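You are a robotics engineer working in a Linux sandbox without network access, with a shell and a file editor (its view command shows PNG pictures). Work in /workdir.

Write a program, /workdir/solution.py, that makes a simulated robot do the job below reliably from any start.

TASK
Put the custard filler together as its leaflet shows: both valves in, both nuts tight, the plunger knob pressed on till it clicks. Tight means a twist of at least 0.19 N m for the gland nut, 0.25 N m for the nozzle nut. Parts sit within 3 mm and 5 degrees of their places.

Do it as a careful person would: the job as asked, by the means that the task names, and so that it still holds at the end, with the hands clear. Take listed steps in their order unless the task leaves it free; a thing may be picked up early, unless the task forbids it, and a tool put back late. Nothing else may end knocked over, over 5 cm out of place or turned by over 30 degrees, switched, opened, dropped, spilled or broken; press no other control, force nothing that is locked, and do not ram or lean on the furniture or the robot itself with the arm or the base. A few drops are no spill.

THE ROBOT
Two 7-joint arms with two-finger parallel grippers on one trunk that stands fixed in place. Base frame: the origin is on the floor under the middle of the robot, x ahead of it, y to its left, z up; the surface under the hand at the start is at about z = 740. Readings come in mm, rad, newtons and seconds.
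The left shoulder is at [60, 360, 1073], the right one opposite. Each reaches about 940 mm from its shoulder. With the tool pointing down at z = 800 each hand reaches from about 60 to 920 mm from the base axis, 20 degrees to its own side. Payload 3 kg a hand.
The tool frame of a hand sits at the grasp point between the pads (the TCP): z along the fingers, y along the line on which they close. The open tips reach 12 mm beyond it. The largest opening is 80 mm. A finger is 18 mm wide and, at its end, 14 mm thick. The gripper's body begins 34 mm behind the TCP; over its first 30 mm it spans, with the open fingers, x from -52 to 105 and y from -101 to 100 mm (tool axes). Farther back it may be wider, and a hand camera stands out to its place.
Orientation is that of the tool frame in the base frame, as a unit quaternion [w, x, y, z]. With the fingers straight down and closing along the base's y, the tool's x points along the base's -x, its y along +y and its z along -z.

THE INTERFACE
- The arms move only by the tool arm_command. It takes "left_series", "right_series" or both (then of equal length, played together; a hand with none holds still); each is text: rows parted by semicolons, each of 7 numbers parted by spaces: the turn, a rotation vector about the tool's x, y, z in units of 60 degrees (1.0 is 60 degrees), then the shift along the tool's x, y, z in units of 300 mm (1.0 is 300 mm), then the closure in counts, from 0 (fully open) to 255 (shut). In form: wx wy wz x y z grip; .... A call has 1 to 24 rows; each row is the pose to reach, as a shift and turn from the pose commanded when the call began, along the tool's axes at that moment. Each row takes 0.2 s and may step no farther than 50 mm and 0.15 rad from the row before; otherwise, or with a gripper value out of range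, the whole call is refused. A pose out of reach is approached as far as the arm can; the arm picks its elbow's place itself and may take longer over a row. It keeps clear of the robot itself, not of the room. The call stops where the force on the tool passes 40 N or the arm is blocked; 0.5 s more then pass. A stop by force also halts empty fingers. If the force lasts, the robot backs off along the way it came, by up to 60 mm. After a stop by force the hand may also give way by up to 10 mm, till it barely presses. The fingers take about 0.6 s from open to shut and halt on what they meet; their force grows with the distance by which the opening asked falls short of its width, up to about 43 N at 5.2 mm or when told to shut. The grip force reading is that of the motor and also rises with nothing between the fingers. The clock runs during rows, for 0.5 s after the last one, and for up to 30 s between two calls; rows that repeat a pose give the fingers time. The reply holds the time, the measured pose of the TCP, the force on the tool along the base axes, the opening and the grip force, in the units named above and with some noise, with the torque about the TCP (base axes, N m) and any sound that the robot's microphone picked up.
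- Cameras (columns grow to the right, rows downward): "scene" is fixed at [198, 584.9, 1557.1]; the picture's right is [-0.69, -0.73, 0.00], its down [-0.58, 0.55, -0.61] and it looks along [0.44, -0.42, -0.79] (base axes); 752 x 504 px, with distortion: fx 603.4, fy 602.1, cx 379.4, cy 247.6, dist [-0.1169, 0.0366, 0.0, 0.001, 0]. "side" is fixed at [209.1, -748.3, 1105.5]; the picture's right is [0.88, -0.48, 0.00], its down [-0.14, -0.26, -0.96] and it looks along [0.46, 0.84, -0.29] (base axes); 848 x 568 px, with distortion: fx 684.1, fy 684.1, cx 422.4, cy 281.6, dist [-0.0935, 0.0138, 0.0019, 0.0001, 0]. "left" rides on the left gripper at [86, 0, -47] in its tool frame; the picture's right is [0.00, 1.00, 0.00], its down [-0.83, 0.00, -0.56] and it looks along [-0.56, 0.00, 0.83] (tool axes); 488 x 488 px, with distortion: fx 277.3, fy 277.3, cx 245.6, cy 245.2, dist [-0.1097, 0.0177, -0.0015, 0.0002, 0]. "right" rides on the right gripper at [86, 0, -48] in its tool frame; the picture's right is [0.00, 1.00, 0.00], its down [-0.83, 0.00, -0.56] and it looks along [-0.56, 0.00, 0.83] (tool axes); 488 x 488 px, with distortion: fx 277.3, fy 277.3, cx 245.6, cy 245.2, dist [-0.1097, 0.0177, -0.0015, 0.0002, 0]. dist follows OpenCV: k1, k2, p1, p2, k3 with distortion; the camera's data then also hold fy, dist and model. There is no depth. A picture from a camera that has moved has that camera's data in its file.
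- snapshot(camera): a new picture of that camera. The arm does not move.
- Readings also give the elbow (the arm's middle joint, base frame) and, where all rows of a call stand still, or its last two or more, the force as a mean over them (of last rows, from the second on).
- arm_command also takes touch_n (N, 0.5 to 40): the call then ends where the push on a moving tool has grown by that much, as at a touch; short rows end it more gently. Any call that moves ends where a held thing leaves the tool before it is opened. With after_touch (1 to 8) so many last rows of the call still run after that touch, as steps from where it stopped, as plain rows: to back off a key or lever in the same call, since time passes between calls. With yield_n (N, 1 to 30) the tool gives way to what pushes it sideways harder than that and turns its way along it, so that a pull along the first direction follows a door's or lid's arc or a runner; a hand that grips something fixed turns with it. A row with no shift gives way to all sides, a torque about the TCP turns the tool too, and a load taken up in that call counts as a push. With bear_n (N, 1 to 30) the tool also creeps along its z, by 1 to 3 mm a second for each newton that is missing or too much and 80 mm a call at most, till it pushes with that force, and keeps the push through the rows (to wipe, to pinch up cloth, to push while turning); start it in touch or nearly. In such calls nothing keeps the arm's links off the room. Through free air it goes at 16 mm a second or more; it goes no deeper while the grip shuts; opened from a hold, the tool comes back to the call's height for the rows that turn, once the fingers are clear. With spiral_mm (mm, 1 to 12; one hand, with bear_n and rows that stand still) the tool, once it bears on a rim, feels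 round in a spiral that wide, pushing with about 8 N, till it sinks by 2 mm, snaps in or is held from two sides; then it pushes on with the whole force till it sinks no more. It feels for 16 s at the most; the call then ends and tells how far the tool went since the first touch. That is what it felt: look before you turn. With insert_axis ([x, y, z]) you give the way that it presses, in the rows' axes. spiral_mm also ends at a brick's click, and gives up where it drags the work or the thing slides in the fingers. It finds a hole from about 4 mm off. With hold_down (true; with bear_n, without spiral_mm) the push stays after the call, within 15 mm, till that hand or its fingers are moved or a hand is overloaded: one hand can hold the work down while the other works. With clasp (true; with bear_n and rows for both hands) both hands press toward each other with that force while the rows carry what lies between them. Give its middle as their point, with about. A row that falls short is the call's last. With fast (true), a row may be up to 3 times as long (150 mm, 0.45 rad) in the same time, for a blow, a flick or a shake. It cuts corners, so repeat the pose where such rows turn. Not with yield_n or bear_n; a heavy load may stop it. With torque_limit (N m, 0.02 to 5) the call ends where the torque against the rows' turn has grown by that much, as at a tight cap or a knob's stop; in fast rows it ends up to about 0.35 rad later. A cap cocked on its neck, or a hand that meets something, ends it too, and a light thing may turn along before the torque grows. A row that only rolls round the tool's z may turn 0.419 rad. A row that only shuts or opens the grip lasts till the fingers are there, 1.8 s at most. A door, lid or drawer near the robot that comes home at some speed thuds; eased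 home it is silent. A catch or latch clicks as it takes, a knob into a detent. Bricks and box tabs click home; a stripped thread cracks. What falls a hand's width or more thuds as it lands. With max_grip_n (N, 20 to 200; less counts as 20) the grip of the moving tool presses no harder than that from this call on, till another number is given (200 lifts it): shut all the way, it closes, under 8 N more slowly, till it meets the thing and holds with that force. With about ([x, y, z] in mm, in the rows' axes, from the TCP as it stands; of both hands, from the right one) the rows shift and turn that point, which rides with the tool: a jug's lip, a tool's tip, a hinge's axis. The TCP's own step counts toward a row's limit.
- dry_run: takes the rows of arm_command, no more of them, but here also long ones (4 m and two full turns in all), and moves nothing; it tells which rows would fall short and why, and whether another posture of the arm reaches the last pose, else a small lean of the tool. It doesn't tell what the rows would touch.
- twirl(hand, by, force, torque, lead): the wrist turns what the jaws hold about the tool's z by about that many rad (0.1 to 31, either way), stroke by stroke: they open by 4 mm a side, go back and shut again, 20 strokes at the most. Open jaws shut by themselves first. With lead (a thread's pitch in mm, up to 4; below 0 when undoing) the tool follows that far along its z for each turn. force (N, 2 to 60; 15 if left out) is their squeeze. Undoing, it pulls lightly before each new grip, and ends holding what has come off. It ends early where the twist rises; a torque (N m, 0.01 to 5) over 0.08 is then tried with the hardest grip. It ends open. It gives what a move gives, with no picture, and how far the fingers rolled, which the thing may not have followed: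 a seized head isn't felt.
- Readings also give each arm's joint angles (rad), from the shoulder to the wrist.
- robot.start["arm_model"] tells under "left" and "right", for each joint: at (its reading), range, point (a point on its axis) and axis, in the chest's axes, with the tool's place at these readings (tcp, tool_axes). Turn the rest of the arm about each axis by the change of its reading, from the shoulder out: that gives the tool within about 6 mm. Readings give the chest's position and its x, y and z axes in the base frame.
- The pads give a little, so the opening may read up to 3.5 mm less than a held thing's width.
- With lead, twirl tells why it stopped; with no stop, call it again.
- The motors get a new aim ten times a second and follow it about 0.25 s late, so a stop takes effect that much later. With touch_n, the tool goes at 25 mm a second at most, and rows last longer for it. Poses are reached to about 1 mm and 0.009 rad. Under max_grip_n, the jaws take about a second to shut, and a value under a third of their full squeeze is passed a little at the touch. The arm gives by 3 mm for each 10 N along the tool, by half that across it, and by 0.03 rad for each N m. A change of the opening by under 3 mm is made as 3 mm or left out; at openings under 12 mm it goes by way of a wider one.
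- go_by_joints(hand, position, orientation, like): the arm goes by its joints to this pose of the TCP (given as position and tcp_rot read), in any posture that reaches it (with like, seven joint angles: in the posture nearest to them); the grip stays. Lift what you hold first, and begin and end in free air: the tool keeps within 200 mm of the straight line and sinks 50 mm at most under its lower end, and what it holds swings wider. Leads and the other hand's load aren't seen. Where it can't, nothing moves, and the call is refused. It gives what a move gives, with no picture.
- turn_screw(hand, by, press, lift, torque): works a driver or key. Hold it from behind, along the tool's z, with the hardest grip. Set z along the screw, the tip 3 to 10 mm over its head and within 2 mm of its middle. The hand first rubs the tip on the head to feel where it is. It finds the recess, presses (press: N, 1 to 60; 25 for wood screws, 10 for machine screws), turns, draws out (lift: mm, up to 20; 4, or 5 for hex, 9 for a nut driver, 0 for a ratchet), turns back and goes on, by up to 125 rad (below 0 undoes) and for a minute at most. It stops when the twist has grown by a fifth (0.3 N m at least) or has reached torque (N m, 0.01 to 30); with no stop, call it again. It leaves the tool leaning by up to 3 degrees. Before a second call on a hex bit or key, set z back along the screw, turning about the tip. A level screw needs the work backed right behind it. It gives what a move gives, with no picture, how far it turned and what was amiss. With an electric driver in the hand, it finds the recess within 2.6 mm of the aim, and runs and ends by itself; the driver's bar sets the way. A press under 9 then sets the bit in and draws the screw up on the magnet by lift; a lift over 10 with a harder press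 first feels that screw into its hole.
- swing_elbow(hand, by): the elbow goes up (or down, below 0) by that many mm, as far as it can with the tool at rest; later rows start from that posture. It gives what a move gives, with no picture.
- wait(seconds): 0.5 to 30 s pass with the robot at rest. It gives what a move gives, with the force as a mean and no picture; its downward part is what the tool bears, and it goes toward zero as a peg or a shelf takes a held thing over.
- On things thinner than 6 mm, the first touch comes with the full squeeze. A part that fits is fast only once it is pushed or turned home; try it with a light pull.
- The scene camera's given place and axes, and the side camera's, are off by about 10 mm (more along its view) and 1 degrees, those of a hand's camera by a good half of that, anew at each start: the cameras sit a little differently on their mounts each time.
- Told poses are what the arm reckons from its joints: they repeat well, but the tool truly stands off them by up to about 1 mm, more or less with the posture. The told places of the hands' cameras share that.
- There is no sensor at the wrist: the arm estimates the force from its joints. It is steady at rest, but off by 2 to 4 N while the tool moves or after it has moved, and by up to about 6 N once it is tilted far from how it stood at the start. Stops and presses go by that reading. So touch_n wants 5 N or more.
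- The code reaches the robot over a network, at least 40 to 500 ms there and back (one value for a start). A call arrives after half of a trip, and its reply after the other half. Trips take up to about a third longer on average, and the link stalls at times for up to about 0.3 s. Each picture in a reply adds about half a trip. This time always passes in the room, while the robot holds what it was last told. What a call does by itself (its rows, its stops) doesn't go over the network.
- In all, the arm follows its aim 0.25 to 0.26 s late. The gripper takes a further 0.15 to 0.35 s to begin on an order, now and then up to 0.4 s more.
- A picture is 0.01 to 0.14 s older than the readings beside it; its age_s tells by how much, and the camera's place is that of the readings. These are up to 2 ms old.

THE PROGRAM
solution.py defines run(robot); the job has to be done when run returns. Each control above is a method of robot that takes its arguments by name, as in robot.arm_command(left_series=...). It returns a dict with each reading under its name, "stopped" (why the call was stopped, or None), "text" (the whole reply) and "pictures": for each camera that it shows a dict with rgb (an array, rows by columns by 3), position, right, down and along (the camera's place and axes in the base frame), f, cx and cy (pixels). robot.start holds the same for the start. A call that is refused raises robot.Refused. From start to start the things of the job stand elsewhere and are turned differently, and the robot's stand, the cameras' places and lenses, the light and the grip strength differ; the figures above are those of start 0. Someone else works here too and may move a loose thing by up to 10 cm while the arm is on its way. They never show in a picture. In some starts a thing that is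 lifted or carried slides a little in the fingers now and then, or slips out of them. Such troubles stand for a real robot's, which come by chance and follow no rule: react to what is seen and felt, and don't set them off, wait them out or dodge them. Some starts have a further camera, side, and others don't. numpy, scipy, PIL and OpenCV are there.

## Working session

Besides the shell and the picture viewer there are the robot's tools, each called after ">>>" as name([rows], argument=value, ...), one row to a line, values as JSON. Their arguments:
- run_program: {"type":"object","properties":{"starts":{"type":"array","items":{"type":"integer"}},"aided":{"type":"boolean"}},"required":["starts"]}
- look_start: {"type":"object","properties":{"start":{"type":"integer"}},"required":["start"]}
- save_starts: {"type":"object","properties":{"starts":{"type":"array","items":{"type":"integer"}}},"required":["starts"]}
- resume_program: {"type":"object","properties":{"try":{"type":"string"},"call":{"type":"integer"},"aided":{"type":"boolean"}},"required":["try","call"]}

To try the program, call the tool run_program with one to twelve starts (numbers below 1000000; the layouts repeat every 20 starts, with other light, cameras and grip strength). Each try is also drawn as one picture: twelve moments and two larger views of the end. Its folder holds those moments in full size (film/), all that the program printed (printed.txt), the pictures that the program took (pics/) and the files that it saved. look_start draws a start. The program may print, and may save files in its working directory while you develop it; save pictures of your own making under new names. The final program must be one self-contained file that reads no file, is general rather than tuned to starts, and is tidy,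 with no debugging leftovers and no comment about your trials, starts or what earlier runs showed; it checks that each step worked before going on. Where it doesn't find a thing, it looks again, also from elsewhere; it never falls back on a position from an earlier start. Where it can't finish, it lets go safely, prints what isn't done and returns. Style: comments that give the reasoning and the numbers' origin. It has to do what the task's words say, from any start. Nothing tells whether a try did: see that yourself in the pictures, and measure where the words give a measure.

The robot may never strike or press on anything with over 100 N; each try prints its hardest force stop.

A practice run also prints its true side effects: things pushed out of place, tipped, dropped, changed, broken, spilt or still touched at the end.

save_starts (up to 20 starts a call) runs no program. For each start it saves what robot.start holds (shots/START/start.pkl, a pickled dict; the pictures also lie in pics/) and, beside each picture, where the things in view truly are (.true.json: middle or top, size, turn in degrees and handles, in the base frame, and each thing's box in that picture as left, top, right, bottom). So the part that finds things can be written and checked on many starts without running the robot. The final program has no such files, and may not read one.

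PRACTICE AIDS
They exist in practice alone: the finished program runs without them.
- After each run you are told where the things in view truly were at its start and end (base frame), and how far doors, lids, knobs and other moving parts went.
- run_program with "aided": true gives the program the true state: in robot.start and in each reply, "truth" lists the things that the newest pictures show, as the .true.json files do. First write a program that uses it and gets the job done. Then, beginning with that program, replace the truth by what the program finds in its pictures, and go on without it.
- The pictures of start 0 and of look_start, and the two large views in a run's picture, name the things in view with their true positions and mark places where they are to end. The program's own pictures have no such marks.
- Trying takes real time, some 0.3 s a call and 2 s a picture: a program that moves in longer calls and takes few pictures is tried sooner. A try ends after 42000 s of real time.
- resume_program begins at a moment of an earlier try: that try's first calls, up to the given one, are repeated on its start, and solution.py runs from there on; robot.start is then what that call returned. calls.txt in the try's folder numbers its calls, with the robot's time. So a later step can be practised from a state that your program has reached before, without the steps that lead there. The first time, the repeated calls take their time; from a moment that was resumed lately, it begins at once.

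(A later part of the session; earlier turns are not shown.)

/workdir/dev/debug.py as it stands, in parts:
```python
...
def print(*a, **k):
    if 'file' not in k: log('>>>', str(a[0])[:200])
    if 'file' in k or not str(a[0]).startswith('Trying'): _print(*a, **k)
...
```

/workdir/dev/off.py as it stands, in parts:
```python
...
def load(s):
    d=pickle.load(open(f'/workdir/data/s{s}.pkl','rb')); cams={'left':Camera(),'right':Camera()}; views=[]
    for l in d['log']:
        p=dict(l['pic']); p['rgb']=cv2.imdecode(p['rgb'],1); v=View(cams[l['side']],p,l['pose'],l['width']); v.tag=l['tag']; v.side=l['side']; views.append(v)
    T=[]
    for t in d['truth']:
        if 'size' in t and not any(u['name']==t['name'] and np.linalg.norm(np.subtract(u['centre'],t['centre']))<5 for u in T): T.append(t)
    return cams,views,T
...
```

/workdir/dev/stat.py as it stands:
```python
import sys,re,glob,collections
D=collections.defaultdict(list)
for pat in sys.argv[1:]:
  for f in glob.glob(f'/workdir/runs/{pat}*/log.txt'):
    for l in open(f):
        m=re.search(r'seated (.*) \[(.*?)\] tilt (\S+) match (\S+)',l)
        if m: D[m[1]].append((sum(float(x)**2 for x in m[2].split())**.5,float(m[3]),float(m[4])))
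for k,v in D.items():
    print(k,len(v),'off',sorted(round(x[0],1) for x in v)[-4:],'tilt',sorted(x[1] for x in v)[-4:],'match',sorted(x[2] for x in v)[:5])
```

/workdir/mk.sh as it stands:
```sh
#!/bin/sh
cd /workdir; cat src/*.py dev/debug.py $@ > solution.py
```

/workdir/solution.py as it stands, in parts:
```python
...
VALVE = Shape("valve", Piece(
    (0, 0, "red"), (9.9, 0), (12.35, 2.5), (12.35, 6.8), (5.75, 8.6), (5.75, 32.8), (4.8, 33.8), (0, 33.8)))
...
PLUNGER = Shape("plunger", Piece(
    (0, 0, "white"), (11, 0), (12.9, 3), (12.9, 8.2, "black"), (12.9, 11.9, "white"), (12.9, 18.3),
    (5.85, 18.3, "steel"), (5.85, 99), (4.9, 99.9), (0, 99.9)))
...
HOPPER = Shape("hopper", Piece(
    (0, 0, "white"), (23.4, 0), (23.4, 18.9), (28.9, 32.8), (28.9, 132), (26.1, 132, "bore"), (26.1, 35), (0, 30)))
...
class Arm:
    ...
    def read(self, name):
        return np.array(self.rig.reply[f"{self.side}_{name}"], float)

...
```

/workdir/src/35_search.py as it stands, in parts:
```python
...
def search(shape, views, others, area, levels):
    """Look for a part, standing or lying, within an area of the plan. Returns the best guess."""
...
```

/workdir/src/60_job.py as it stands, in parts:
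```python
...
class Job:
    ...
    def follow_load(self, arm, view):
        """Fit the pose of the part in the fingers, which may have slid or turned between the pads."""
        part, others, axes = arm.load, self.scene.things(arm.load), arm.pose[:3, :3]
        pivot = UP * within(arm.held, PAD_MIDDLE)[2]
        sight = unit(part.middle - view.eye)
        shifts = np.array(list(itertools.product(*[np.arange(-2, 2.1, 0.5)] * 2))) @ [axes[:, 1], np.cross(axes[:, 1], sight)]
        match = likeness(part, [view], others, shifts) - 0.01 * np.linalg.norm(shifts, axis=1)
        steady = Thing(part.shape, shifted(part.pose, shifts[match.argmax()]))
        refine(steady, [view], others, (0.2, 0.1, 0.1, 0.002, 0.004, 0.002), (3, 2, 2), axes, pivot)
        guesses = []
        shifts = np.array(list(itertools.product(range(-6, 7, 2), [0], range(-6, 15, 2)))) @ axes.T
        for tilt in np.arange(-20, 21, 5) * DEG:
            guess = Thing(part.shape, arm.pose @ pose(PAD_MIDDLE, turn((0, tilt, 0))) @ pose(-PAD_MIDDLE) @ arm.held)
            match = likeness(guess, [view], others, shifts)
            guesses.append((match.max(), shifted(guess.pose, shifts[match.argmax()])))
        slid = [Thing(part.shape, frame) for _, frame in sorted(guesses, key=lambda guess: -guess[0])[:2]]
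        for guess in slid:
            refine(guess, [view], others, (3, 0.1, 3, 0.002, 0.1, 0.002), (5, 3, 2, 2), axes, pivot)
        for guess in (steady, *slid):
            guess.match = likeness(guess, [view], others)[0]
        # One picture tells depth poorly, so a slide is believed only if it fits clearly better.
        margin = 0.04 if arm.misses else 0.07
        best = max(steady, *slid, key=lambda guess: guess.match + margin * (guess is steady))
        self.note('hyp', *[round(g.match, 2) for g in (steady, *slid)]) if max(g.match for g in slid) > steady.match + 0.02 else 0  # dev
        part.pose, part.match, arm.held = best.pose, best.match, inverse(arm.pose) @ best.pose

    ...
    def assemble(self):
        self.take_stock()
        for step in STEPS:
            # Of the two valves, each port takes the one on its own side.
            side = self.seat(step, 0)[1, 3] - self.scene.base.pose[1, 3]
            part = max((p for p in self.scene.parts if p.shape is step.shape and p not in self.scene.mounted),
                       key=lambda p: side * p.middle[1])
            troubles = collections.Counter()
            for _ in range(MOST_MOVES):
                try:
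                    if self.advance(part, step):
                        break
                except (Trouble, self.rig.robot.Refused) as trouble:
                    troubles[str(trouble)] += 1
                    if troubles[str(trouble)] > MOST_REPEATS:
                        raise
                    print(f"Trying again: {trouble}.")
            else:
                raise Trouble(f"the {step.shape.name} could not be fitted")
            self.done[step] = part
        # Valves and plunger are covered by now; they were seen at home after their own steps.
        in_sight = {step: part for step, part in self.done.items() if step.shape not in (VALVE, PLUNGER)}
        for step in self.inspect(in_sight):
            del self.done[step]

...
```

```bash
cd /workdir && python - <<'E'
def sub(path, old, new):
    s=open(path).read(); assert s.count(old)==1,(path,old,s.count(old)); open(path,'w').write(s.replace(old,new))
P='src/60_job.py'
sub(P,"margin = 0.04 if arm.misses else 0.07","margin = 0.03 if arm.misses else 0.05")
sub(P,'''        # Valves and plunger are covered by now; they were seen at home after their own steps.
        in_sight = {step: part for step, part in self.done.items() if step.shape not in (VALVE, PLUNGER)}
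''','''        # Valves, plunger and the hopper's rim are covered by now; they were seen at home after their steps.
        in_sight = {step: part for step, part in self.done.items() if step.shape not in (VALVE, PLUNGER, HOPPER)}
''')
E
./mk.sh; python -c "import ast;ast.parse(open('solution.py').read())"; grep -A12 "INSPECT" runs/026_start309/log.txt | sed -n '/seated nozzle \[/,+6p' | head -12 | cut -c1-150
```

```text
 536.7    seated nozzle [-0.4 -0.3  3.9] tilt 0.3 match 0.31 [42, 43]
 536.7 >>> Trying again: the nozzle does not sit in its place.
 536.7 FIND_AGAIN nozzle call 304
 575.9    seated nozzle [-0.3  0.2 -0.5] tilt 0.2 match 0.49 [45, 46, 44]
 575.9    guess [841.5  63.8 844.8] 1.0
 575.9   found [841.5  63.8 844.8] tilt 0 err [ 0.5 -0.2  1.8] tilt 0.0/0
 575.9 INSPECT  call 325
 623.8    seated nozzle [-0.2 -0.2  0.6] tilt 0.4 match 0.38 [48, 47, 49]
 623.8 PICK nozzle nut call 352 right lean -40 cost 7.0 at [ 662.5 -291.2  759.6] tilt 0 tool [-12.6 -40.   -0. ] grip [ 1.3  0.  21.7]
 637.5   follow #50 nozzle nut moved [0.2 0.1 0. ] share 1.00 match 0.74 err [0.7 0.9 1.6] tilt 0.0/0
 650.7   follow #51 nozzle nut moved [ 1.6 -1.2  0.5] share 1.00 match 0.74 err [ 2.3 -0.2  2. ] tilt 0.0/0
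 659.1   gripped width 46.8 force 29.2
```

>>> run_program(starts=[310,311,312,313,315,316], aided=true)

```text
start 310: the program ran to its end; ended at 2534 s after 1589 calls; force stops 1, the hardest at 40 N; side effects: none; picture: runs/027_start310/film.png
truly, at the start (base frame, mm): filler pump base middle [756.0, 61.0, 796.0], turned 11.0 degrees; poppet valve middle [545.0, 279.0, 757.0], turned 81.0 degrees; poppet valve middle [692.0, -182.0, 767.0], turned -95.0 degrees; pump plunger middle [818.0, 187.0, 790.0], turned 84.0 degrees; dose collar middle [832.0, -95.0, 757.0], turned 22.0 degrees; filling nozzle middle [775.0, -160.0, 789.0], turned -90.0 degrees; custard hopper middle [722.0, 467.0, 816.0], turned 155.0 degrees; hopper lid middle [663.0, 252.0, 764.0], turned 167.0 degrees; gland nut middle [865.0, 313.0, 754.0], turned -110.0 degrees; plunger knob middle [691.0, -255.0, 766.0], turned -89.0 degrees; nozzle nut middle [695.0, -315.0, 758.0], turned -90.0 degrees; nozzle board middle [705.0, -230.0, 747.0], turned -90.0 degrees; hopper board middle [705.0, 390.0, 755.0], turned -90.0 degrees
truly, at the end (base frame, mm): filler pump base middle [758.0, 61.0, 796.0], turned 11.0 degrees; poppet valve middle [839.0, 76.0, 806.0], turned -137.0 degrees; poppet valve middle [677.0, 45.0, 805.0], turned -98.0 degrees; pump plunger middle [758.0, 61.0, 838.0], turned 89.0 degrees; dose collar middle [757.0, 61.0, 866.0], turned -6.0 degrees; filling nozzle middle [838.0, 76.0, 843.0], turned -29.0 degrees; custard hopper middle [677.0, 46.0, 856.0], turned 116.0 degrees; hopper lid middle [677.0, 45.0, 929.0], turned 138.0 degrees; gland nut middle [758.0, 61.0, 850.0], turned -138.0 degrees; plunger knob middle [758.0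, 61.0, 890.0], turned -71.0 degrees; nozzle nut middle [838.0, 76.0, 809.0], turned 172.0 degrees; hopper board middle [705.0, 390.0, 755.0], turned -90.0 degrees
The custard filler is put together.

start 311: the program ran to its end; ended at 1424 s after 857 calls; force stops 1, the hardest at 42 N; side effects: none; picture: runs/027_start311/film.png
truly, at the start (base frame, mm): filler pump base middle [640.0, -125.0, 796.0], turned -83.0 degrees; poppet valve middle [536.0, 43.0, 750.0], turned 154.0 degrees; poppet valve middle [626.0, -388.0, 767.0], turned 1.0 degrees; pump plunger middle [730.0, 312.0, 800.0], turned 68.0 degrees; dose collar middle [481.0, -435.0, 747.0], turned 25.0 degrees; filling nozzle middle [725.0, -360.0, 789.0], turned -90.0 degrees; custard hopper middle [682.0, 189.0, 816.0], turned -117.0 degrees; hopper lid middle [636.0, 100.0, 764.0], turned -39.0 degrees; gland nut middle [478.0, 166.0, 754.0], turned 138.0 degrees; plunger knob middle [729.0, -433.0, 766.0], turned 29.0 degrees; nozzle nut middle [643.0, -478.0, 758.0], turned 141.0 degrees; nozzle board middle [655.0, -430.0, 747.0], turned -90.0 degrees; hopper board middle [641.0, 219.0, 755.0], turned -94.0 degrees
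truly, at the end (base frame, mm): filler pump base middle [640.0, -126.0, 796.0], turned -83.0 degrees; poppet valve middle [630.0, -45.0, 805.0], turned -152.0 degrees; poppet valve middle [650.0, -207.0, 805.0], turned 11.0 degrees; pump plunger middle [640.0, -125.0, 838.0], turned 6.0 degrees; dose collar middle [640.0, -126.0, 866.0], turned 62.0 degrees; filling nozzle middle [651.0, -207.0, 843.0], turned -70.0 degrees; custard hopper middle [629.0, -44.0, 856.0], turned -148.0 degrees; hopper lid middle [630.0, -44.0, 929.0], turned -53.0 degrees; gland nut middle [640.0, -126.0, 850.0], turned 162.0 degrees; plunger knob middle [640.0, -125.0, 890.0], turned 78.0 degrees; nozzle nut middle [650.0, -207.0, 809.0], turned 128.0 degrees; nozzle board middle [655.0, -430.0, 747.0], turned -90.0 degrees
The custard filler is put together.

start 312: the program ran to its end; ended at 1798 s after 996 calls; force stops 0; side effects: none; picture: runs/027_start312/film.png
truly, at the start (base frame, mm): filler pump base middle [793.0, -19.0, 796.0], turned -96.0 degrees; poppet valve middle [884.0, 181.0, 767.0], turned 97.0 degrees; poppet valve middle [695.0, -260.0, 767.0], turned -90.0 degrees; pump plunger middle [627.0, 489.0, 749.0], turned 4.0 degrees; dose collar middle [577.0, -177.0, 747.0], turned -90.0 degrees; filling nozzle middle [697.0, -303.0, 789.0], turned -89.0 degrees; custard hopper middle [732.0, 310.0, 816.0], turned 69.0 degrees; hopper lid middle [601.0, 133.0, 762.0], turned -1.0 degrees; gland nut middle [589.0, 270.0, 758.0], turned -113.0 degrees; plunger knob middle [821.0, -340.0, 766.0], turned -100.0 degrees; nozzle nut middle [724.0, -418.0, 758.0], turned 57.0 degrees; hopper board middle [724.0, 288.0, 755.0], turned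 -79.0 degrees; nozzle board middle [755.0, -330.0, 747.0], turned -90.0 degrees
truly, at the end (base frame, mm): filler pump base middle [793.0, -19.0, 796.0], turned -96.0 degrees; poppet valve middle [801.0, 62.0, 805.0], turned 85.0 degrees; poppet valve middle [784.0, -101.0, 805.0], turned -162.0 degrees; pump plunger middle [793.0, -19.0, 838.0], turned -111.0 degrees; dose collar middle [793.0, -19.0, 866.0], turned -75.0 degrees; filling nozzle middle [785.0, -101.0, 843.0], turned -67.0 degrees; custard hopper middle [802.0, 62.0, 856.0], turned 42.0 degrees; hopper lid middle [801.0, 63.0, 929.0], turned 150.0 degrees; gland nut middle [793.0, -19.0, 850.0], turned -95.0 degrees; plunger knob middle [793.0, -19.0, 890.0], turned -80.0 degrees; nozzle nut middle [784.0, -101.0, 809.0], turned -114.0 degrees
The custard filler is put together.

start 313: the program ran to its end; ended at 1522 s after 883 calls; force stops 0; side effects: none; picture: runs/027_start313/film.png
truly, at the start (base frame, mm): filler pump base middle [714.0, 52.0, 796.0], turned -95.0 degrees; poppet valve middle [480.0, 341.0, 757.0], turned 145.0 degrees; poppet valve middle [655.0, -215.0, 767.0], turned 127.0 degrees; pump plunger middle [517.0, 29.0, 790.0], turned 176.0 degrees; dose collar middle [818.0, -142.0, 747.0], turned 171.0 degrees; filling nozzle middle [630.0, -268.0, 789.0], turned -3.0 degrees; custard hopper middle [718.0, 366.0, 816.0], turned -19.0 degrees; hopper lid middle [576.0, 477.0, 764.0], turned -13.0 degrees; gland nut middle [503.0, 154.0, 748.0], turned 134.0 degrees; plunger knob middle [730.0, -310.0, 766.0], turned -90.0 degrees; nozzle nut middle [645.0, -365.0, 758.0], turned -90.0 degrees; nozzle board middle [655.0, -280.0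, 747.0], turned -90.0 degrees; hopper board middle [672.0, 359.0, 755.0], turned -84.0 degrees
truly, at the end (base frame, mm): filler pump base middle [713.0, 52.0, 796.0], turned -95.0 degrees; poppet valve middle [721.0, 133.0, 805.0], turned 124.0 degrees; poppet valve middle [706.0, -30.0, 805.0], turned 117.0 degrees; pump plunger middle [713.0, 52.0, 838.0], turned -161.0 degrees; dose collar middle [713.0, 52.0, 866.0], turned 176.0 degrees; filling nozzle middle [706.0, -30.0, 843.0], turned 5.0 degrees; custard hopper middle [720.0, 133.0, 856.0], turned -78.0 degrees; hopper lid middle [720.0, 133.0, 929.0], turned -47.0 degrees; gland nut middle [713.0, 52.0, 850.0], turned 136.0 degrees; plunger knob middle [713.0, 52.0, 890.0], turned -60.0 degrees; nozzle nut middle [706.0, -30.0, 809.0], turned -166.0 degrees; hopper board middle [672.0, 359.0, 755.0], turned -84.0 degrees; checked napkin middle [775.0, -594.0, 758.0], its own corners [[812.0, -561.0, 741.0], [871.0, -652.0, 741.0], [787.0, -691.0, 741.0], [645.0, -485.0, 741.0]], 28% lying open
The custard filler is put together.

start 315: the program ran to its end; ended at 1827 s after 1095 calls; force stops 0; side effects: none; picture: runs/027_start315/film.png
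truly, at the start (base frame, mm): filler pump base middle [660.0, 25.0, 796.0], turned -18.0 degrees; poppet valve middle [750.0, 150.0, 767.0], turned 175.0 degrees; poppet valve middle [688.0, -316.0, 767.0], turned -8.0 degrees; pump plunger middle [751.0, -126.0, 790.0], turned -88.0 degrees; dose collar middle [701.0, -169.0, 752.0], turned -2.0 degrees; filling nozzle middle [725.0, -260.0, 789.0], turned -90.0 degrees; custard hopper middle [699.0, 308.0, 816.0], turned -93.0 degrees; hopper lid middle [670.0, 413.0, 764.0], turned -40.0 degrees; gland nut middle [483.0, 325.0, 755.0], turned -63.0 degrees; plunger knob middle [693.0, -398.0, 766.0], turned -122.0 degrees; nozzle nut middle [635.0, -324.0, 758.0], turned 90.0 degrees; nozzle board middle [655.0, -330.0, 747.0], turned -90.0 degrees; hopper board middle [633.0, 281.0, 755.0], turned -93.0 degrees; filler leaflet middle [958.0, 222.0, 873.0], turned -100.0 degrees
truly, at the end (base frame, mm): filler pump base middle [661.0, 25.0, 796.0], turned -18.0 degrees; poppet valve middle [583.0, 50.0, 805.0], turned 172.0 degrees; poppet valve middle [739.0, 0.0, 805.0], turned -15.0 degrees; pump plunger middle [661.0, 26.0, 838.0], turned -77.0 degrees; dose collar middle [661.0, 26.0, 866.0], turned -28.0 degrees; filling nozzle middle [739.0, 0.0, 843.0], turned -73.0 degrees; custard hopper middle [583.0, 51.0, 856.0], turned -117.0 degrees; hopper lid middle [582.0, 50.0, 929.0], turned -71.0 degrees; gland nut middle [661.0, 25.0, 850.0], turned -134.0 degrees; plunger knob middle [661.0, 26.0, 890.0], turned -90.0 degrees; nozzle nut middle [739.0, 0.0, 809.0], turned 16.0 degrees; nozzle board middle [655.0, -330.0, 747.0], turned -90.0 degrees; checked napkin middle [775.0, -644.0, 758.0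], its own corners [[812.0, -611.0, 741.0], [871.0, -702.0, 741.0], [787.0, -741.0, 741.0], [645.0, -535.0, 741.0]], 28% lying open; hopper board middle [633.0, 281.0, 755.0], turned -93.0 degrees
The custard filler is put together.

start 316: the program ran to its end; ended at 1633 s after 958 calls; force stops 0; side effects: none; picture: runs/027_start316/film.png
truly, at the start (base frame, mm): filler pump base middle [695.0, -5.0, 796.0], turned 165.0 degrees; poppet valve middle [674.0, 217.0, 767.0], turned -54.0 degrees; poppet valve middle [721.0, -320.0, 767.0], turned 75.0 degrees; pump plunger middle [563.0, 100.0, 750.0], turned -166.0 degrees; dose collar middle [583.0, -250.0, 747.0], turned -177.0 degrees; filling nozzle middle [795.0, -299.0, 789.0], turned -158.0 degrees; custard hopper middle [780.0, 320.0, 816.0], turned -98.0 degrees; hopper lid middle [663.0, 430.0, 764.0], turned 118.0 degrees; gland nut middle [769.0, 431.0, 758.0], turned 95.0 degrees; plunger knob middle [814.0, -384.0, 766.0], turned -142.0 degrees; nozzle nut middle [745.0, -415.0, 758.0], turned -90.0 degrees; hopper board middle [711.0, 300.0, 755.0], turned -98.0 degrees; nozzle board middle [755.0, -330.0, 747.0], turned -90.0 degrees
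truly, at the end (base frame, mm): filler pump base middle [690.0, -11.0, 796.0], turned 168.0 degrees; poppet valve middle [610.0, 6.0, 805.0], turned -60.0 degrees; poppet valve middle [771.0, -27.0, 805.0], turned 118.0 degrees; pump plunger middle [691.0, -10.0, 838.0], turned 175.0 degrees; dose collar middle [691.0, -11.0, 866.0], turned -164.0 degrees; filling nozzle middle [610.0, 7.0, 843.0], turned 71.0 degrees; custard hopper middle [771.0, -28.0, 856.0], turned -137.0 degrees; hopper lid middle [771.0, -28.0, 929.0], turned 96.0 degrees; gland nut middle [690.0, -11.0, 850.0], turned 97.0 degrees; plunger knob middle [691.0, -10.0, 890.0], turned -107.0 degrees; nozzle nut middle [610.0, 6.0, 809.0], turned 98.0 degrees
The custard filler is put together.
```

```bash
cd /workdir && export OPENBLAS_NUM_THREADS=1 && python brief.py 027 | sed 's/\[[0-9.]* The custard filler is put together.\]/OK/' && python dev/stat.py 027; grep "follow.*base" runs/027_start316/log.txt | awk '{print}' | python -c "
import sys,re
for l in sys.stdin:
    m=re.search(r'moved \[(.*?)\]',l); 
    if sum(float(x)**2 for x in m[1].split())>3: print(l.strip()[:140])"
```

```text
== 027_start310 2534.0 end cpu 138
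hunt:noz0.58 hunt:noz0.56 | valve r0 s0.2 p1.0 | valve l20 s0.5d3 p2.0 | nozzle r40 s0.5 | nozzle nut r-40 s1.0 T1103 T1104 | plunger l10 s-0.4 | gland nut l30 s-0.0 T1084 T1084 | collar r20 s-0.0 | knob r20 s1.0 !!call 1455 right row 4: the force on the tool passed its limi p1.5 | hopper l0 s0.6 | lid l0 s0.2 OK
== 027_start311 1424.3 end cpu 130
hunt:noz0.56 hunt:noz0.57 | valve l90 DOWN FIND(valve) <valve 3.2 0.1d -0.06> | valve l58 s-0.0d9 !!call 215 left row 3: the force on the tool passed its limit  p0.6 | valve r0 s-0.2 p0.0 | nozzle r0 s0.6 | nozzle nut r-40 s1.1 T1085 T1086 | plunger l0 s0.6 | gland nut r0 s-0.8 T1083 T1084 | collar r0 s0.1 | knob r0 s-0.2 p0.3 | hopper l0 s0.7 | lid r0 s0.5 OK
== 027_start312 1798.0 end cpu 154
hunt:plu0.55 hunt:plu0.63 hunt:noz0.56 hunt:noz0.58 | valve l20 s-0.7d3 p0.7 | valve r0 s-0.2 p-0.6 | nozzle r0 s1.0 | nozzle nut r-40 s-0.2 T1088 T1092 | plunger l50 s1.0 | gland nut l20 s0.4 T1081 T1082 | collar r10 s-0.2 | knob r20 s1.0 p-0.3 | hopper l10 s1.4 | lid l20 s1.2 OK
== 027_start313 1521.9 end cpu 128
hunt:noz0.54 hunt:noz0.57 | valve l0 s-2.3 p0.4 | valve r0 s-3.3 p-0.5 | nozzle r0 s0.2 | nozzle nut r-40 s1.0 T1085 T1103 T1107 | plunger l0 s0.9 | gland nut l0 s0.2 T1088 T1094 | collar r10 s0.2 | knob r10 s0.1 p-0.3 | hopper l0 s0.6 | lid l0 s0.3 OK
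== 027_start315 1827.2 end cpu 151
hunt:noz0.56 hunt:noz0.57 | valve l0 s0.3 p-1.0 | valve r0 [346.0 valve is not where it was.] FIND(valve) <valve 0.0 0.1d 0.00> | valve r0 s-0.4 p-1.1 | nozzle r0 s1.1 | nozzle nut r-40 s0.7 T1084 T1085 | plunger r0 s-0.6 | gland nut l-20 s-0.2 T1090 T1092 | collar r0 s35.2 [1321.3 collar does not go in.] slid#81 slid#82 [1326.4 collar is not held as planned.] s35.1a1 [1349.7 collar does not go in.] slid#85 [1355.7 collar is not held as planned.] s35.4a2 [1372.8 collar does not go in.] s35.2a3 [1389.0 collar does not go in.] s35.2a4 [1404.9 collar does not go in.] s35.3a5 [1422.7 collar does not go in.] s35.1a6 [1439.2 collar does not go in.] DOWN FIND(collar) <collar 14.1 0.2d 0.02> | collar r-74 s0.2 | knob r0 s0.0 p-1.0 | hopper l0 s1.3 | lid l0 s1.5 OK
== 027_start316 1633.0 end cpu 176
hunt:noz0.55 hunt:noz0.56 | valve r0 s-0.2 p0.9 | valve l0 s0.5 p0.4 | nozzle r0 [420.6 nozzle slipped out of fingers.] FIND(nozzle) <nozzle 0.0 0.1d 0.00> | nozzle r105 DOWN slid#45 FIND(nozzle) <nozzle 1.0 0.8d 0.11> | nozzle l66 s0.5 | nozzle nut r-40 s1.5 T1091 T1096 | plunger r-74 DOWN FIND(plunger) <plunger 0.0 0.1d 0.00> | plunger l0 [1017.6 plunger is not held as planned.] s0.2 | gland nut l0 s-0.1 T1084 T1085 | collar r0 s-0.4 | knob r0 s-0.1 p1.1 | hopper l20 s0.5 | lid l20 s0.6 OK
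valve 14 off [1.2, 1.2, 1.4, 3.2] tilt [0.5, 0.5, 0.5, 0.5] match [-0.06, 0.0, 0.46, 0.47, 0.49]
nozzle 14 off [0.9, 1.0, 1.1, 1.6] tilt [0.4, 0.5, 0.5, 0.8] match [0.0, 0.11, 0.36, 0.37, 0.38]
nozzle nut 12 off [0.7, 1.0, 1.1, 1.1] tilt [0.3, 0.3, 0.3, 0.4] match [0.69, 0.69, 0.69, 0.7, 0.71]
plunger 7 off [0.3, 0.6, 0.6, 0.9] tilt [0.1, 0.3, 0.4, 0.4] match [0.0, 0.48, 0.51, 0.51, 0.54]
gland nut 12 off [0.6, 0.7, 0.9, 1.1] tilt [0.4, 0.5, 0.7, 0.7] match [0.47, 0.51, 0.57, 0.57, 0.57]
collar 13 off [0.8, 0.8, 0.9, 14.1] tilt [0.2, 0.2, 0.2, 0.4] match [0.02, 0.61, 0.64, 0.64, 0.64]
knob 12 off [0.6, 0.6, 0.8, 0.9] tilt [0.4, 0.4, 0.5, 0.6] match [0.71, 0.74, 0.75, 0.75, 0.77]
hopper 6 off [1.0, 1.1, 1.2, 1.2] tilt [0.1, 0.2, 0.2, 0.6] match [0.67, 0.71, 0.71, 0.72, 0.74]
lid 12 off [1.0, 1.1, 1.2, 1.2] tilt [0.4, 0.6, 0.6, 0.7] match [0.7, 0.73, 0.73, 0.74, 0.74]
208.4   follow #24 base moved [ 0.  -2.1 -0. ] share 0.67 match 0.63 err [ 0.5 -2.  -0.2] tilt 0.1/0
326.8   follow #32 base moved [1.6 2.2 0. ] share 0.77 match 0.60 err [ 1.9  1.1 -0.2] tilt 0.1/0
1017.6   follow #74 base moved [-2.3 -4.  -0. ] share 0.74 match 0.61 err [2.  2.  0.1] tilt 0.1/0
1324.5   follow #92 base moved [-0.2 -2.3 -0. ] share 0.58 match 0.52 err [ 1.  -0.9  0. ] tilt 0.1/0
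1475.7   follow #107 base moved [3.2 1.6 0. ] share 0.27 match 0.44 err [ 3.6  1.7 -0. ] tilt 0.1/0
1532.6   follow #109 base moved [-1.9  0.3 -0. ] share 0.33 match 0.42 err [ 1.7  2.  -0. ] tilt 0.1/0
```

```bash
cd /workdir && grep "collar" runs/027_start315/log.txt | head -12 | cut -c1-150; python - <<'E'
import pickle
R=pickle.load(open('/workdir/runs/027_start316/views.pkl','rb')); last=None
for n,r in enumerate(R,1):
    for t in r['truth']:
        if t['name']=='filler pump base' and (t['centre'],t['yaw'])!=last: last=(t['centre'],t['yaw']); print(n,r['call'],last)
E
awk '/PICK nozzle nut/{p=1} /PICK gland/{p=0} p' runs/027_start316/log.txt | cut -c1-170 | tail -42
```

```text
 170.3 stock cpu 79 base 0.81 lid 0.73 knob 0.84 nozzle nut 0.89 collar 0.64 valve 0.79 valve 0.75 hopper 0.74 gland nut 0.71 plunger 0.68 nozzle 0.57
1258.9 PICK collar call 711 right lean 0 cost 3.7 at [ 700.2 -170.1  753.6] tilt 5 tool [92.4 -2.3  4. ] grip [ 0.   0.  18.5]
1276.8   follow #77 collar moved [-0. -0. -0.] share 1.00 match 0.45 err [-0.8 -1.1  1.6] tilt 4.6/90
1290.2   follow #78 collar moved [0.1 1.  0.7] share 1.00 match 0.40 err [-0.7 -0.2  2.3] tilt 4.6/90
1321.3 >>> Trying again: the collar does not go in.
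1326.4 >>> Trying again: the collar is not held as planned.
1349.7 >>> Trying again: the collar does not go in.
1355.7 >>> Trying again: the collar is not held as planned.
1372.8 >>> Trying again: the collar does not go in.
1389.0 >>> Trying again: the collar does not go in.
1404.9 >>> Trying again: the collar does not go in.
1422.7 >>> Trying again: the collar does not go in.
1 9 ([695.0, -5.0, 796.0], 165.0)
61 437 ([695.0, -5.0, 796.0], 164.0)
62 469 ([694.0, -5.0, 796.0], 164.0)
63 502 ([694.0, -5.0, 796.0], 165.0)
68 531 ([690.0, -11.0, 796.0], 168.0)
 809.1    stroke 728 104  46.7 [-2.5 -4.9  6.2] 0.05
 822.9    stroke 832 104  47.4 [-2.1 -1.9  2.6] 0.03
 831.0 SCREW nozzle nut call 464
 835.0   follow #62 base moved [-0.1  0.3 -0. ] share 0.81 match 0.60 err [0.8 0.6 0. ] tilt 0.1/0
 849.0    stroke 937 104  46.7 [-0.8 -4.2  4.8] -0.05
 863.4    stroke 1041 104  47.4 [-1.8 -5.9  4.2] 0.13
 877.4    stroke 1091 50 stop 47.0 [-0.6 -1.7  2.7] 0.27
 886.8    stroke 1096 6 stop 47.4 [-0.6  0.3  0.8] -0.63
 890.7 INSPECT  call 495
 910.5   follow #63 base moved [-0.5 -0.6  0. ] share 0.88 match 0.62 err [0.3 0.  0.1] tilt 0.1/0
 910.5    seated nozzle nut [-0.2 -0.2  0.4] tilt 0.1 match 0.74 [63, 64, 65]
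 910.5 PICK plunger call 512 right lean -74 cost 7.0 at [563.8 100.1 750.9] tilt 95 tool [80.5 21.   0. ] grip [ 7.9  0.  48. ]
 922.6   follow #66 plunger moved [-0.3 -0.1 -0.1] share 0.91 match 0.63 err [0.6 0.  0.9] tilt 95.0/95
 930.9   follow #67 plunger moved [-0.3  0.9  1.2] share 1.00 match 0.46 err [0.3 0.9 2. ] tilt 95.0/95
 937.7   gripped width 10.9 force 30.6
 937.7 SET_DOWN  call 524
 947.8   load #68 moved [-0.3 -0.5 -0.4] turn -0.1 match 0.36 err [-2.7  0.6 -1.8] tilt 3.3/6
 964.9   bear 1.3:5/3 1.3:5/2 1.3:6/2 1.4:2/2
 964.9   let go: foot [ 118.7 -229.8    9.5] F [-1.1 -1.3  2.5]
 969.2 FIND_AGAIN plunger call 541
 996.3    seated plunger [-0. -0.  0.] tilt 0.1 match 0.00 []
 996.3    guess [649.7 248.4 800. ] 0.7
 996.3   found [649.7 248.4 800. ] tilt 0 err [0.7 1.4 0. ] tilt 0.0/0
 996.3 PICK plunger call 560 left lean 0 cost 1.2 at [649.7 248.4 800. ] tilt 0 tool [-9.3 -0.  -0. ] grip [ 0.   0.  93.7]
1002.5   follow #72 plunger moved [0.1 0.3 0. ] share 1.00 match 0.60 err [0.8 1.7 0. ] tilt 0.0/0
1006.0   follow #73 plunger moved [-0.   0.2 -0. ] share 1.00 match 0.58 err [0.8 1.9 0. ] tilt 0.0/0
1012.8   gripped width 11.2 force 31.1
1012.8 INSERT  call 571
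1017.6   follow #74 base moved [-2.3 -4.  -0. ] share 0.74 match 0.61 err [2.  2.  0.1] tilt 0.1/0
1017.6   load #74 moved [0.1 0.  0. ] turn 0.1 match 0.60 err [1.  2.  0.2] tilt 0.2/1
1017.6 >>> Trying again: the plunger is not held as planned.
1017.6 INSERT  call 576
1019.0   follow #75 base moved [-0.3 -0.2 -0. ] share 0.75 match 0.61 err [1.7 1.8 0. ] tilt 0.1/0
1019.0   load #75 moved [0.2 0.2 0. ] turn 0.1 match 0.60 err [0.9 1.1 0.4] tilt 0.3/0
1021.8   follow #76 base moved [ 0.3 -0.1 -0. ] share 0.70 match 0.59 err [2.  1.7 0. ] tilt 0.1/0
1021.8   load #76 moved [ 0. -0.  0.] turn 0.0 match 0.62 err [ 1.4  1.9 -0.3] tilt 0.3/0
1041.6   bear 41.3:-2/2 11.2:-2/1 3.2:4/1 3.2:6/2 3.2:10/3 3.2:-0/2
1041.6    short 0.2 drop 0 aside 0
1041.6   let go: foot [-0.1  0.2 48.5] F [ 1.4  1.6 -0.1]
1045.1 INSPECT  call 592
1057.3   follow #77 base moved [-0.9 -0.2  0.1] share 0.81 match 0.60 err [1.1 1.4 0.1] tilt 0.1/0
1057.3    seated plunger [-0.1 -0.3 -0.1] tilt 0.1 match 0.51 [79, 77, 78]
```

```bash
cd /workdir && wc -l src/*.py dev/debug.py && cat mk.sh && cat src/10_geometry.py src/20_shapes.py
```

```text
   75 src/10_geometry.py
  167 src/20_shapes.py
  225 src/30_vision.py
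  242 src/35_search.py
  225 src/40_arm.py
  117 src/50_scene.py
  150 src/55_plan.py
  557 src/60_job.py
   91 dev/debug.py
 1849 total
#!/bin/sh
cd /workdir; cat src/*.py dev/debug.py $@ > solution.py
import collections
import contextlib
import functools
import itertools
import math

import cv2
import numpy as np
from scipy.spatial import cKDTree
from scipy.spatial.transform import Rotation

# Lengths are in mm, forces in N and angles in rad. A pose is a 4 x 4 matrix.
DEG = math.pi / 180
UP = np.array([0.0, 0.0, 1.0])
TABLE = 740.0
FINGERS_DOWN = np.diag([-1.0, 1.0, -1.0])


def unit(v):
    v = np.asarray(v, float)
    return v / np.maximum(np.linalg.norm(v, axis=-1, keepdims=True), 1e-12)


def ramp(value, low, high):
    return np.clip((value - low) / (high - low), 0, 1)


def turn(rotvec):
    return Rotation.from_rotvec(np.asarray(rotvec, float)).as_matrix()


def rotvec(matrix):
    return Rotation.from_matrix(matrix).as_rotvec()


def pose(place=(0, 0, 0), axes=np.eye(3)):
    out = np.eye(4)
    out[:3, :3], out[:3, 3] = axes, place
    return out


def inverse(frame):
    return pose(-frame[:3, 3] @ frame[:3, :3], frame[:3, :3].T)


def carry(frame, points):
    """Points given in a frame, as seen from outside it."""
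    return np.asarray(points, float) @ frame[:3, :3].T + frame[:3, 3]


def within(frame, points):
    """Points given outside a frame, as seen from inside it."""
    return (np.asarray(points, float) - frame[:3, 3]) @ frame[:3, :3]


def shifted(frame, by):
    return pose(by) @ frame


def spun(frame, centre, angle):
    """The frame turned about the vertical through centre."""
    return pose(centre, turn(UP * angle)) @ pose(-np.asarray(centre)) @ frame


def tool_axes(heading, pitch=0.0, roll=0.0):
    """Heading is the way the hand's camera looks; pitch > 0 swings the fingers that way."""
    return Rotation.from_euler("ZYX", [heading, -pitch, roll]).as_matrix() @ FINGERS_DOWN


def tool_angles(frame):
    return Rotation.from_matrix(frame[..., :3, :3] @ FINGERS_DOWN).as_euler("ZYX") * [1, -1, 1]


def wrap(angle):
    return (angle + math.pi) % (2 * math.pi) - math.pi


# ---------------------------------------------------------------- shapes

def box(x, y, z):
    return np.array([x, y, z], float).T


def box_blocks(bounds, points, eye):
    """Which points the box (lowest and highest corner) hides from the eye."""
    with np.errstate(divide="ignore", invalid="ignore"):
        along = (bounds[:, None] - points) / (eye - points)
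    near, far = along.min(0).max(1), along.max(0).min(1)
    return (near < far) & (far > 0) & (near < 1)


class Piece:
    """A profile of (radius, height) points, swept round an upright axis or round a rectangle.

    The profile runs outward along the underside, up the outside and inward over the top. A point
    may name the paint that holds from there on.
    """

    def __init__(self, *profile, at=(0, 0), core=(0, 0)):
        self.profile = np.array([p[:2] for p in profile], float)
        self.at, self.core = np.r_[at, 0.0], np.r_[core, 0.0]
        self.round = not self.core.any()
        paints = list(itertools.accumulate((p[2:] for p in profile), lambda old, new: new or old))
        steps = np.diff(self.profile, axis=0)
        self.lengths = np.linalg.norm(steps, axis=1)
        self.normals = unit(steps)[:, ::-1] * [1, -1]
        bends = wrap(np.diff(np.arctan2(steps[:, 1], steps[:, 0])))
        rings, skin, self.paints = [], [], []
        for k, bend in enumerate(bends):
            places, out = self.ring(*self.profile[k + 1])
            faces = [out * n[0] + UP * n[1] for n in self.normals[k:k + 2]]
            # A change of paint always shows as a line; a sharp corner does in most light.
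            line = 1.0 if paints[k] != paints[k + 1] else 0.5 * (bend > 40 * DEG)
            rings.append(np.c_[places, np.cross(UP, out), faces[0], faces[1], np.tile([bend > 0, line], (len(out), 1))])
        for k, normal in enumerate(self.normals):
            for share in np.linspace(0, 1, 2 * math.ceil(self.lengths[k] / 5) + 1)[1::2]:
                places, out = self.ring(*(self.profile[k] + share * steps[k]), spacing=4)
                skin.append(np.c_[places, out * normal[0] + UP * normal[1]])
                self.paints += [paints[k][0]] * len(out)
        for x, y in itertools.product(*(np.arange(-half, half, 10) + 5 for half in core)):
            skin.append(np.r_[self.at + (x, y, self.profile[-1, 1]), UP])
            self.paints.append(paints[-1][0])
        self.rings, self.skin = np.vstack(rings), np.vstack(skin)

    def ring(self, radius, height, spacing=2.0):
        """Points round the piece at one point of its profile, and the way outward at each."""
        count = 4 * max(3, math.ceil(radius * math.pi / 2 / spacing))
        angles = (np.arange(count) + 0.5) * 2 * math.pi / count
        out = np.c_[np.cos(angles), np.sin(angles), 0 * angles]
        cores = np.sign(out) * self.core
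        for axis, side in itertools.product((0, 1), (-1, 1)):
            run = np.arange(-self.core[1 - axis], self.core[1 - axis], 2 * spacing)[1:, None]
            way = side * np.eye(3)[axis]
            cores = np.vstack([cores, way * self.core + run * np.eye(3)[1 - axis]])
            out = np.vstack([out, way + 0 * run])
        return self.at + cores + radius * out + UP * height, out

    def edges(self, eye):
        """Rows of (point, tangent, outward normal, weight) for the edges that face the eye."""
        points, tangents, before, after = np.split(self.rings[:, :12], 4, axis=1)
        convex, line = self.rings[:, 12:].T
        seen = [((eye - points) * face).sum(1) > 0 for face in (before, after)]
        weights = np.where(seen[0] != seen[1], convex, line * seen[0])
        rows = [np.c_[points, tangents, unit(before + after), weights][weights > 0]]
        if self.round:
            x, y, z = eye - self.at
            for k, ((nr, nz), length) in enumerate(zip(self.normals, self.lengths)):
                (r0, z0), (r1, z1) = self.profile[k:k + 2]
                grazing = nr * r0 + nz * (z0 - z), nr * math.hypot(x, y)
                if length < 2 or abs(grazing[0]) >= grazing[1]:
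                    continue
                share = np.linspace(0, 1, 2 * int(length / 2) + 1)[1::2, None]
                for side in (-1, 1):
                    angle = math.atan2(y, x) + side * math.acos(grazing[0] / grazing[1])
                    out = np.array([math.cos(angle), math.sin(angle), 0])
                    step = out * (r1 - r0) + UP * (z1 - z0)
                    start = np.r_[self.at + out * r0 + UP * z0, step / length, out * nr + UP * nz, 1]
                    rows.append(start + share * np.r_[step, np.zeros(7)])
        return np.vstack(rows)

    def blocks(self, points, eye):
        """Which points this piece hides from the eye."""
        points, eye = points - self.at, eye - self.at
        radius, height = self.profile.T
        if not self.round:
            half = self.core[:2] + 0.7 * radius.max() - 0.5  # a box just inside the round corners
            bounds = np.array([[*-half, height.min()], [*half, height.max() - 0.5]])
            return box_blocks(bounds, points, eye)
        # Each stretch of the profile is a cone: solve where the line of sight cuts it.
        way = eye - points
        rise = np.where(np.abs(np.diff(height)) < 0.01, 0.01, np.diff(height))
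        slope = np.diff(radius) / rise
        r, dr = radius[:-1] + slope * (points[:, 2:] - height[:-1]), slope * way[:, 2:]
        a = (way[:, :2] ** 2).sum(1, keepdims=True) - dr * dr + 1e-9
        b = (points[:, :2] * way[:, :2]).sum(1, keepdims=True) - r * dr
        square = b * b - a * ((points[:, :2] ** 2).sum(1, keepdims=True) - r * r)
        along = (-b + np.sqrt(np.abs(square)) * np.array([-1, 1])[:, None, None]) / a
        share = (points[:, 2:] + along * way[:, 2:] - height[:-1]) / rise
        return ((square > 0) & (along > 0) & (along < 1) & (share >= 0) & (share <= 1)).any((0, 2))


class Shape:
    """A rigid thing made of pieces, with its origin under its middle and z up."""

    def __init__(self, name, *pieces):
        self.name, self.pieces = name, pieces
        self.skin = np.vstack([p.skin for p in pieces])
        self.paints = np.concatenate([p.paints for p in pieces])
        self.profile = pieces[0].profile
        self.hull = np.vstack([p.rings[:, :3] for p in pieces] + [self.skin[:, :3]])
        self.cloud = self.hull[np.unique(self.hull // 3, axis=0, return_index=True)[1]]  # thinned to 3 mm
        self.height = self.hull[:, 2].max()
        self.middle = UP * self.height / 2
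        self.thickest = UP * self.profile[self.profile[:, 0] > 0.95 * self.profile[:, 0].max(), 1].mean()
        self.size = np.linalg.norm(self.hull - self.middle, axis=1).max()

    def blocks(self, points, eye):
        return np.any([p.blocks(points, eye) for p in self.pieces], axis=0)

    def edges(self, eye):
        rows = np.vstack([p.edges(eye) for p in self.pieces])
        return rows[~self.blocks(rows[:, :3] + 0.15 * rows[:, 6:9], eye)]


def port(x, top):
    return Piece((0, 48.3, "steel"), (18, 48.3), (18, top), (14.8, top), (14.0, top - 3.5, "bore"), (13.7, 48.5),
                 (4.4, 48.5, "black"), (0, 48.5), at=(x, 0))


BASE = Shape(
    "base",
    Piece((0, 0, "green"), (16.5, 0), (21.4, 9.8), (21.4, 16.5), (20.2, 19.9), (17.4, 21), (0, 21), core=(100.5, 37)),
    Piece((0, 21, "red"), (0.3, 21), (0.3, 21.1), (0, 21.1), at=(0, -44), core=(29.2, 7.5)),
    Piece((0, 21, "steel"), (1, 21), (1, 48), (0, 48.3), core=(107.2, 25.2)),
    port(-82, 70), port(0, 113), port(82, 70))
VALVE = Shape("valve", Piece(
    (0, 0, "red"), (9.9, 0), (12.35, 2.5), (12.35, 6.8), (5.75, 8.6), (5.75, 32.8), (4.8, 33.8), (0, 33.8)))
NOZZLE = Shape("nozzle", Piece(
    (0, 0, "steel"), (11.5, 0), (12, 6.8), (17.5, 6.8), (17.5, 9.4), (11.7, 9.4), (11.7, 25), (9.9, 32), (4.3, 48),
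    (2.9, 77.8), (1.8, 77.8, "black"), (0, 77.8)))
NOZZLE_NUT = Shape("nozzle nut", Piece(
    (12.3, 14, "blue"), (19, 14), (19, 0), (23.2, 0), (23.2, 16.7), (12.3, 16.7), (12.3, 14), (13, 14)))
PLUNGER = Shape("plunger", Piece(
    (0, 0, "white"), (11, 0), (12.9, 3), (12.9, 8.2, "black"), (12.9, 11.9, "white"), (12.9, 18.3),
    (5.85, 18.3, "steel"), (5.85, 99), (4.9, 99.9), (0, 99.9)))
GLAND_NUT = Shape("gland nut", Piece(
    (6.3, 14, "black"), (19, 14), (19, 0), (23.3, 0), (23.3, 17), (6.3, 17), (6.3, 14), (7, 14)))
COLLAR = Shape("collar", Piece(
    (6.3, 7.5, "yellow"), (6.3, 1.3), (7.3, 0), (12.2, 0), (12.2, 14.9), (7.3, 14.9), (6.3, 13.6), (6.3, 7.5)))
KNOB = Shape("knob", Piece(
    (0, 0, "red"), (11.25, 0), (11.25, 13), (20.4, 16.5), (21.9, 21), (21.9, 25), (20.5, 29), (13.6, 32), (0, 33)))
HOPPER = Shape("hopper", Piece(
    (0, 0, "white"), (23.4, 0), (23.4, 18.9), (28.9, 32.8), (28.9, 132), (26.1, 132, "bore"), (26.1, 35), (0, 30)))
LID = Shape("lid", Piece(
    (0, 0, "green"), (23, 0), (23.5, 7.6), (29.45, 7.6), (29.45, 10.2), (27.5, 11), (9.65, 11), (9.65, 27.6),
    (8.5, 28.5), (0, 28.5)))
BOARD = Shape("board", Piece((0, 0, "wood"), (12, 0), (12, 10), (0, 10), core=(128, 128)))
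BOARD_HALF = 140
TALL_RING = Shape("ring", Piece((14, 0, "wood"), (22, 0), (22, 20), (14, 20), (14, 0)))
LOW_RING = Shape("ring", Piece((14, 0, "wood"), (21, 0), (21, 5), (14, 5), (14, 0)))
LEAFLET = Shape("leaflet", Piece((0, 0, "white"), (1, 0), (1, 2), (0, 2), at=(0, 148.5), core=(209, 147.5)))
LEAFLET_LEAN = 62 * DEG
```

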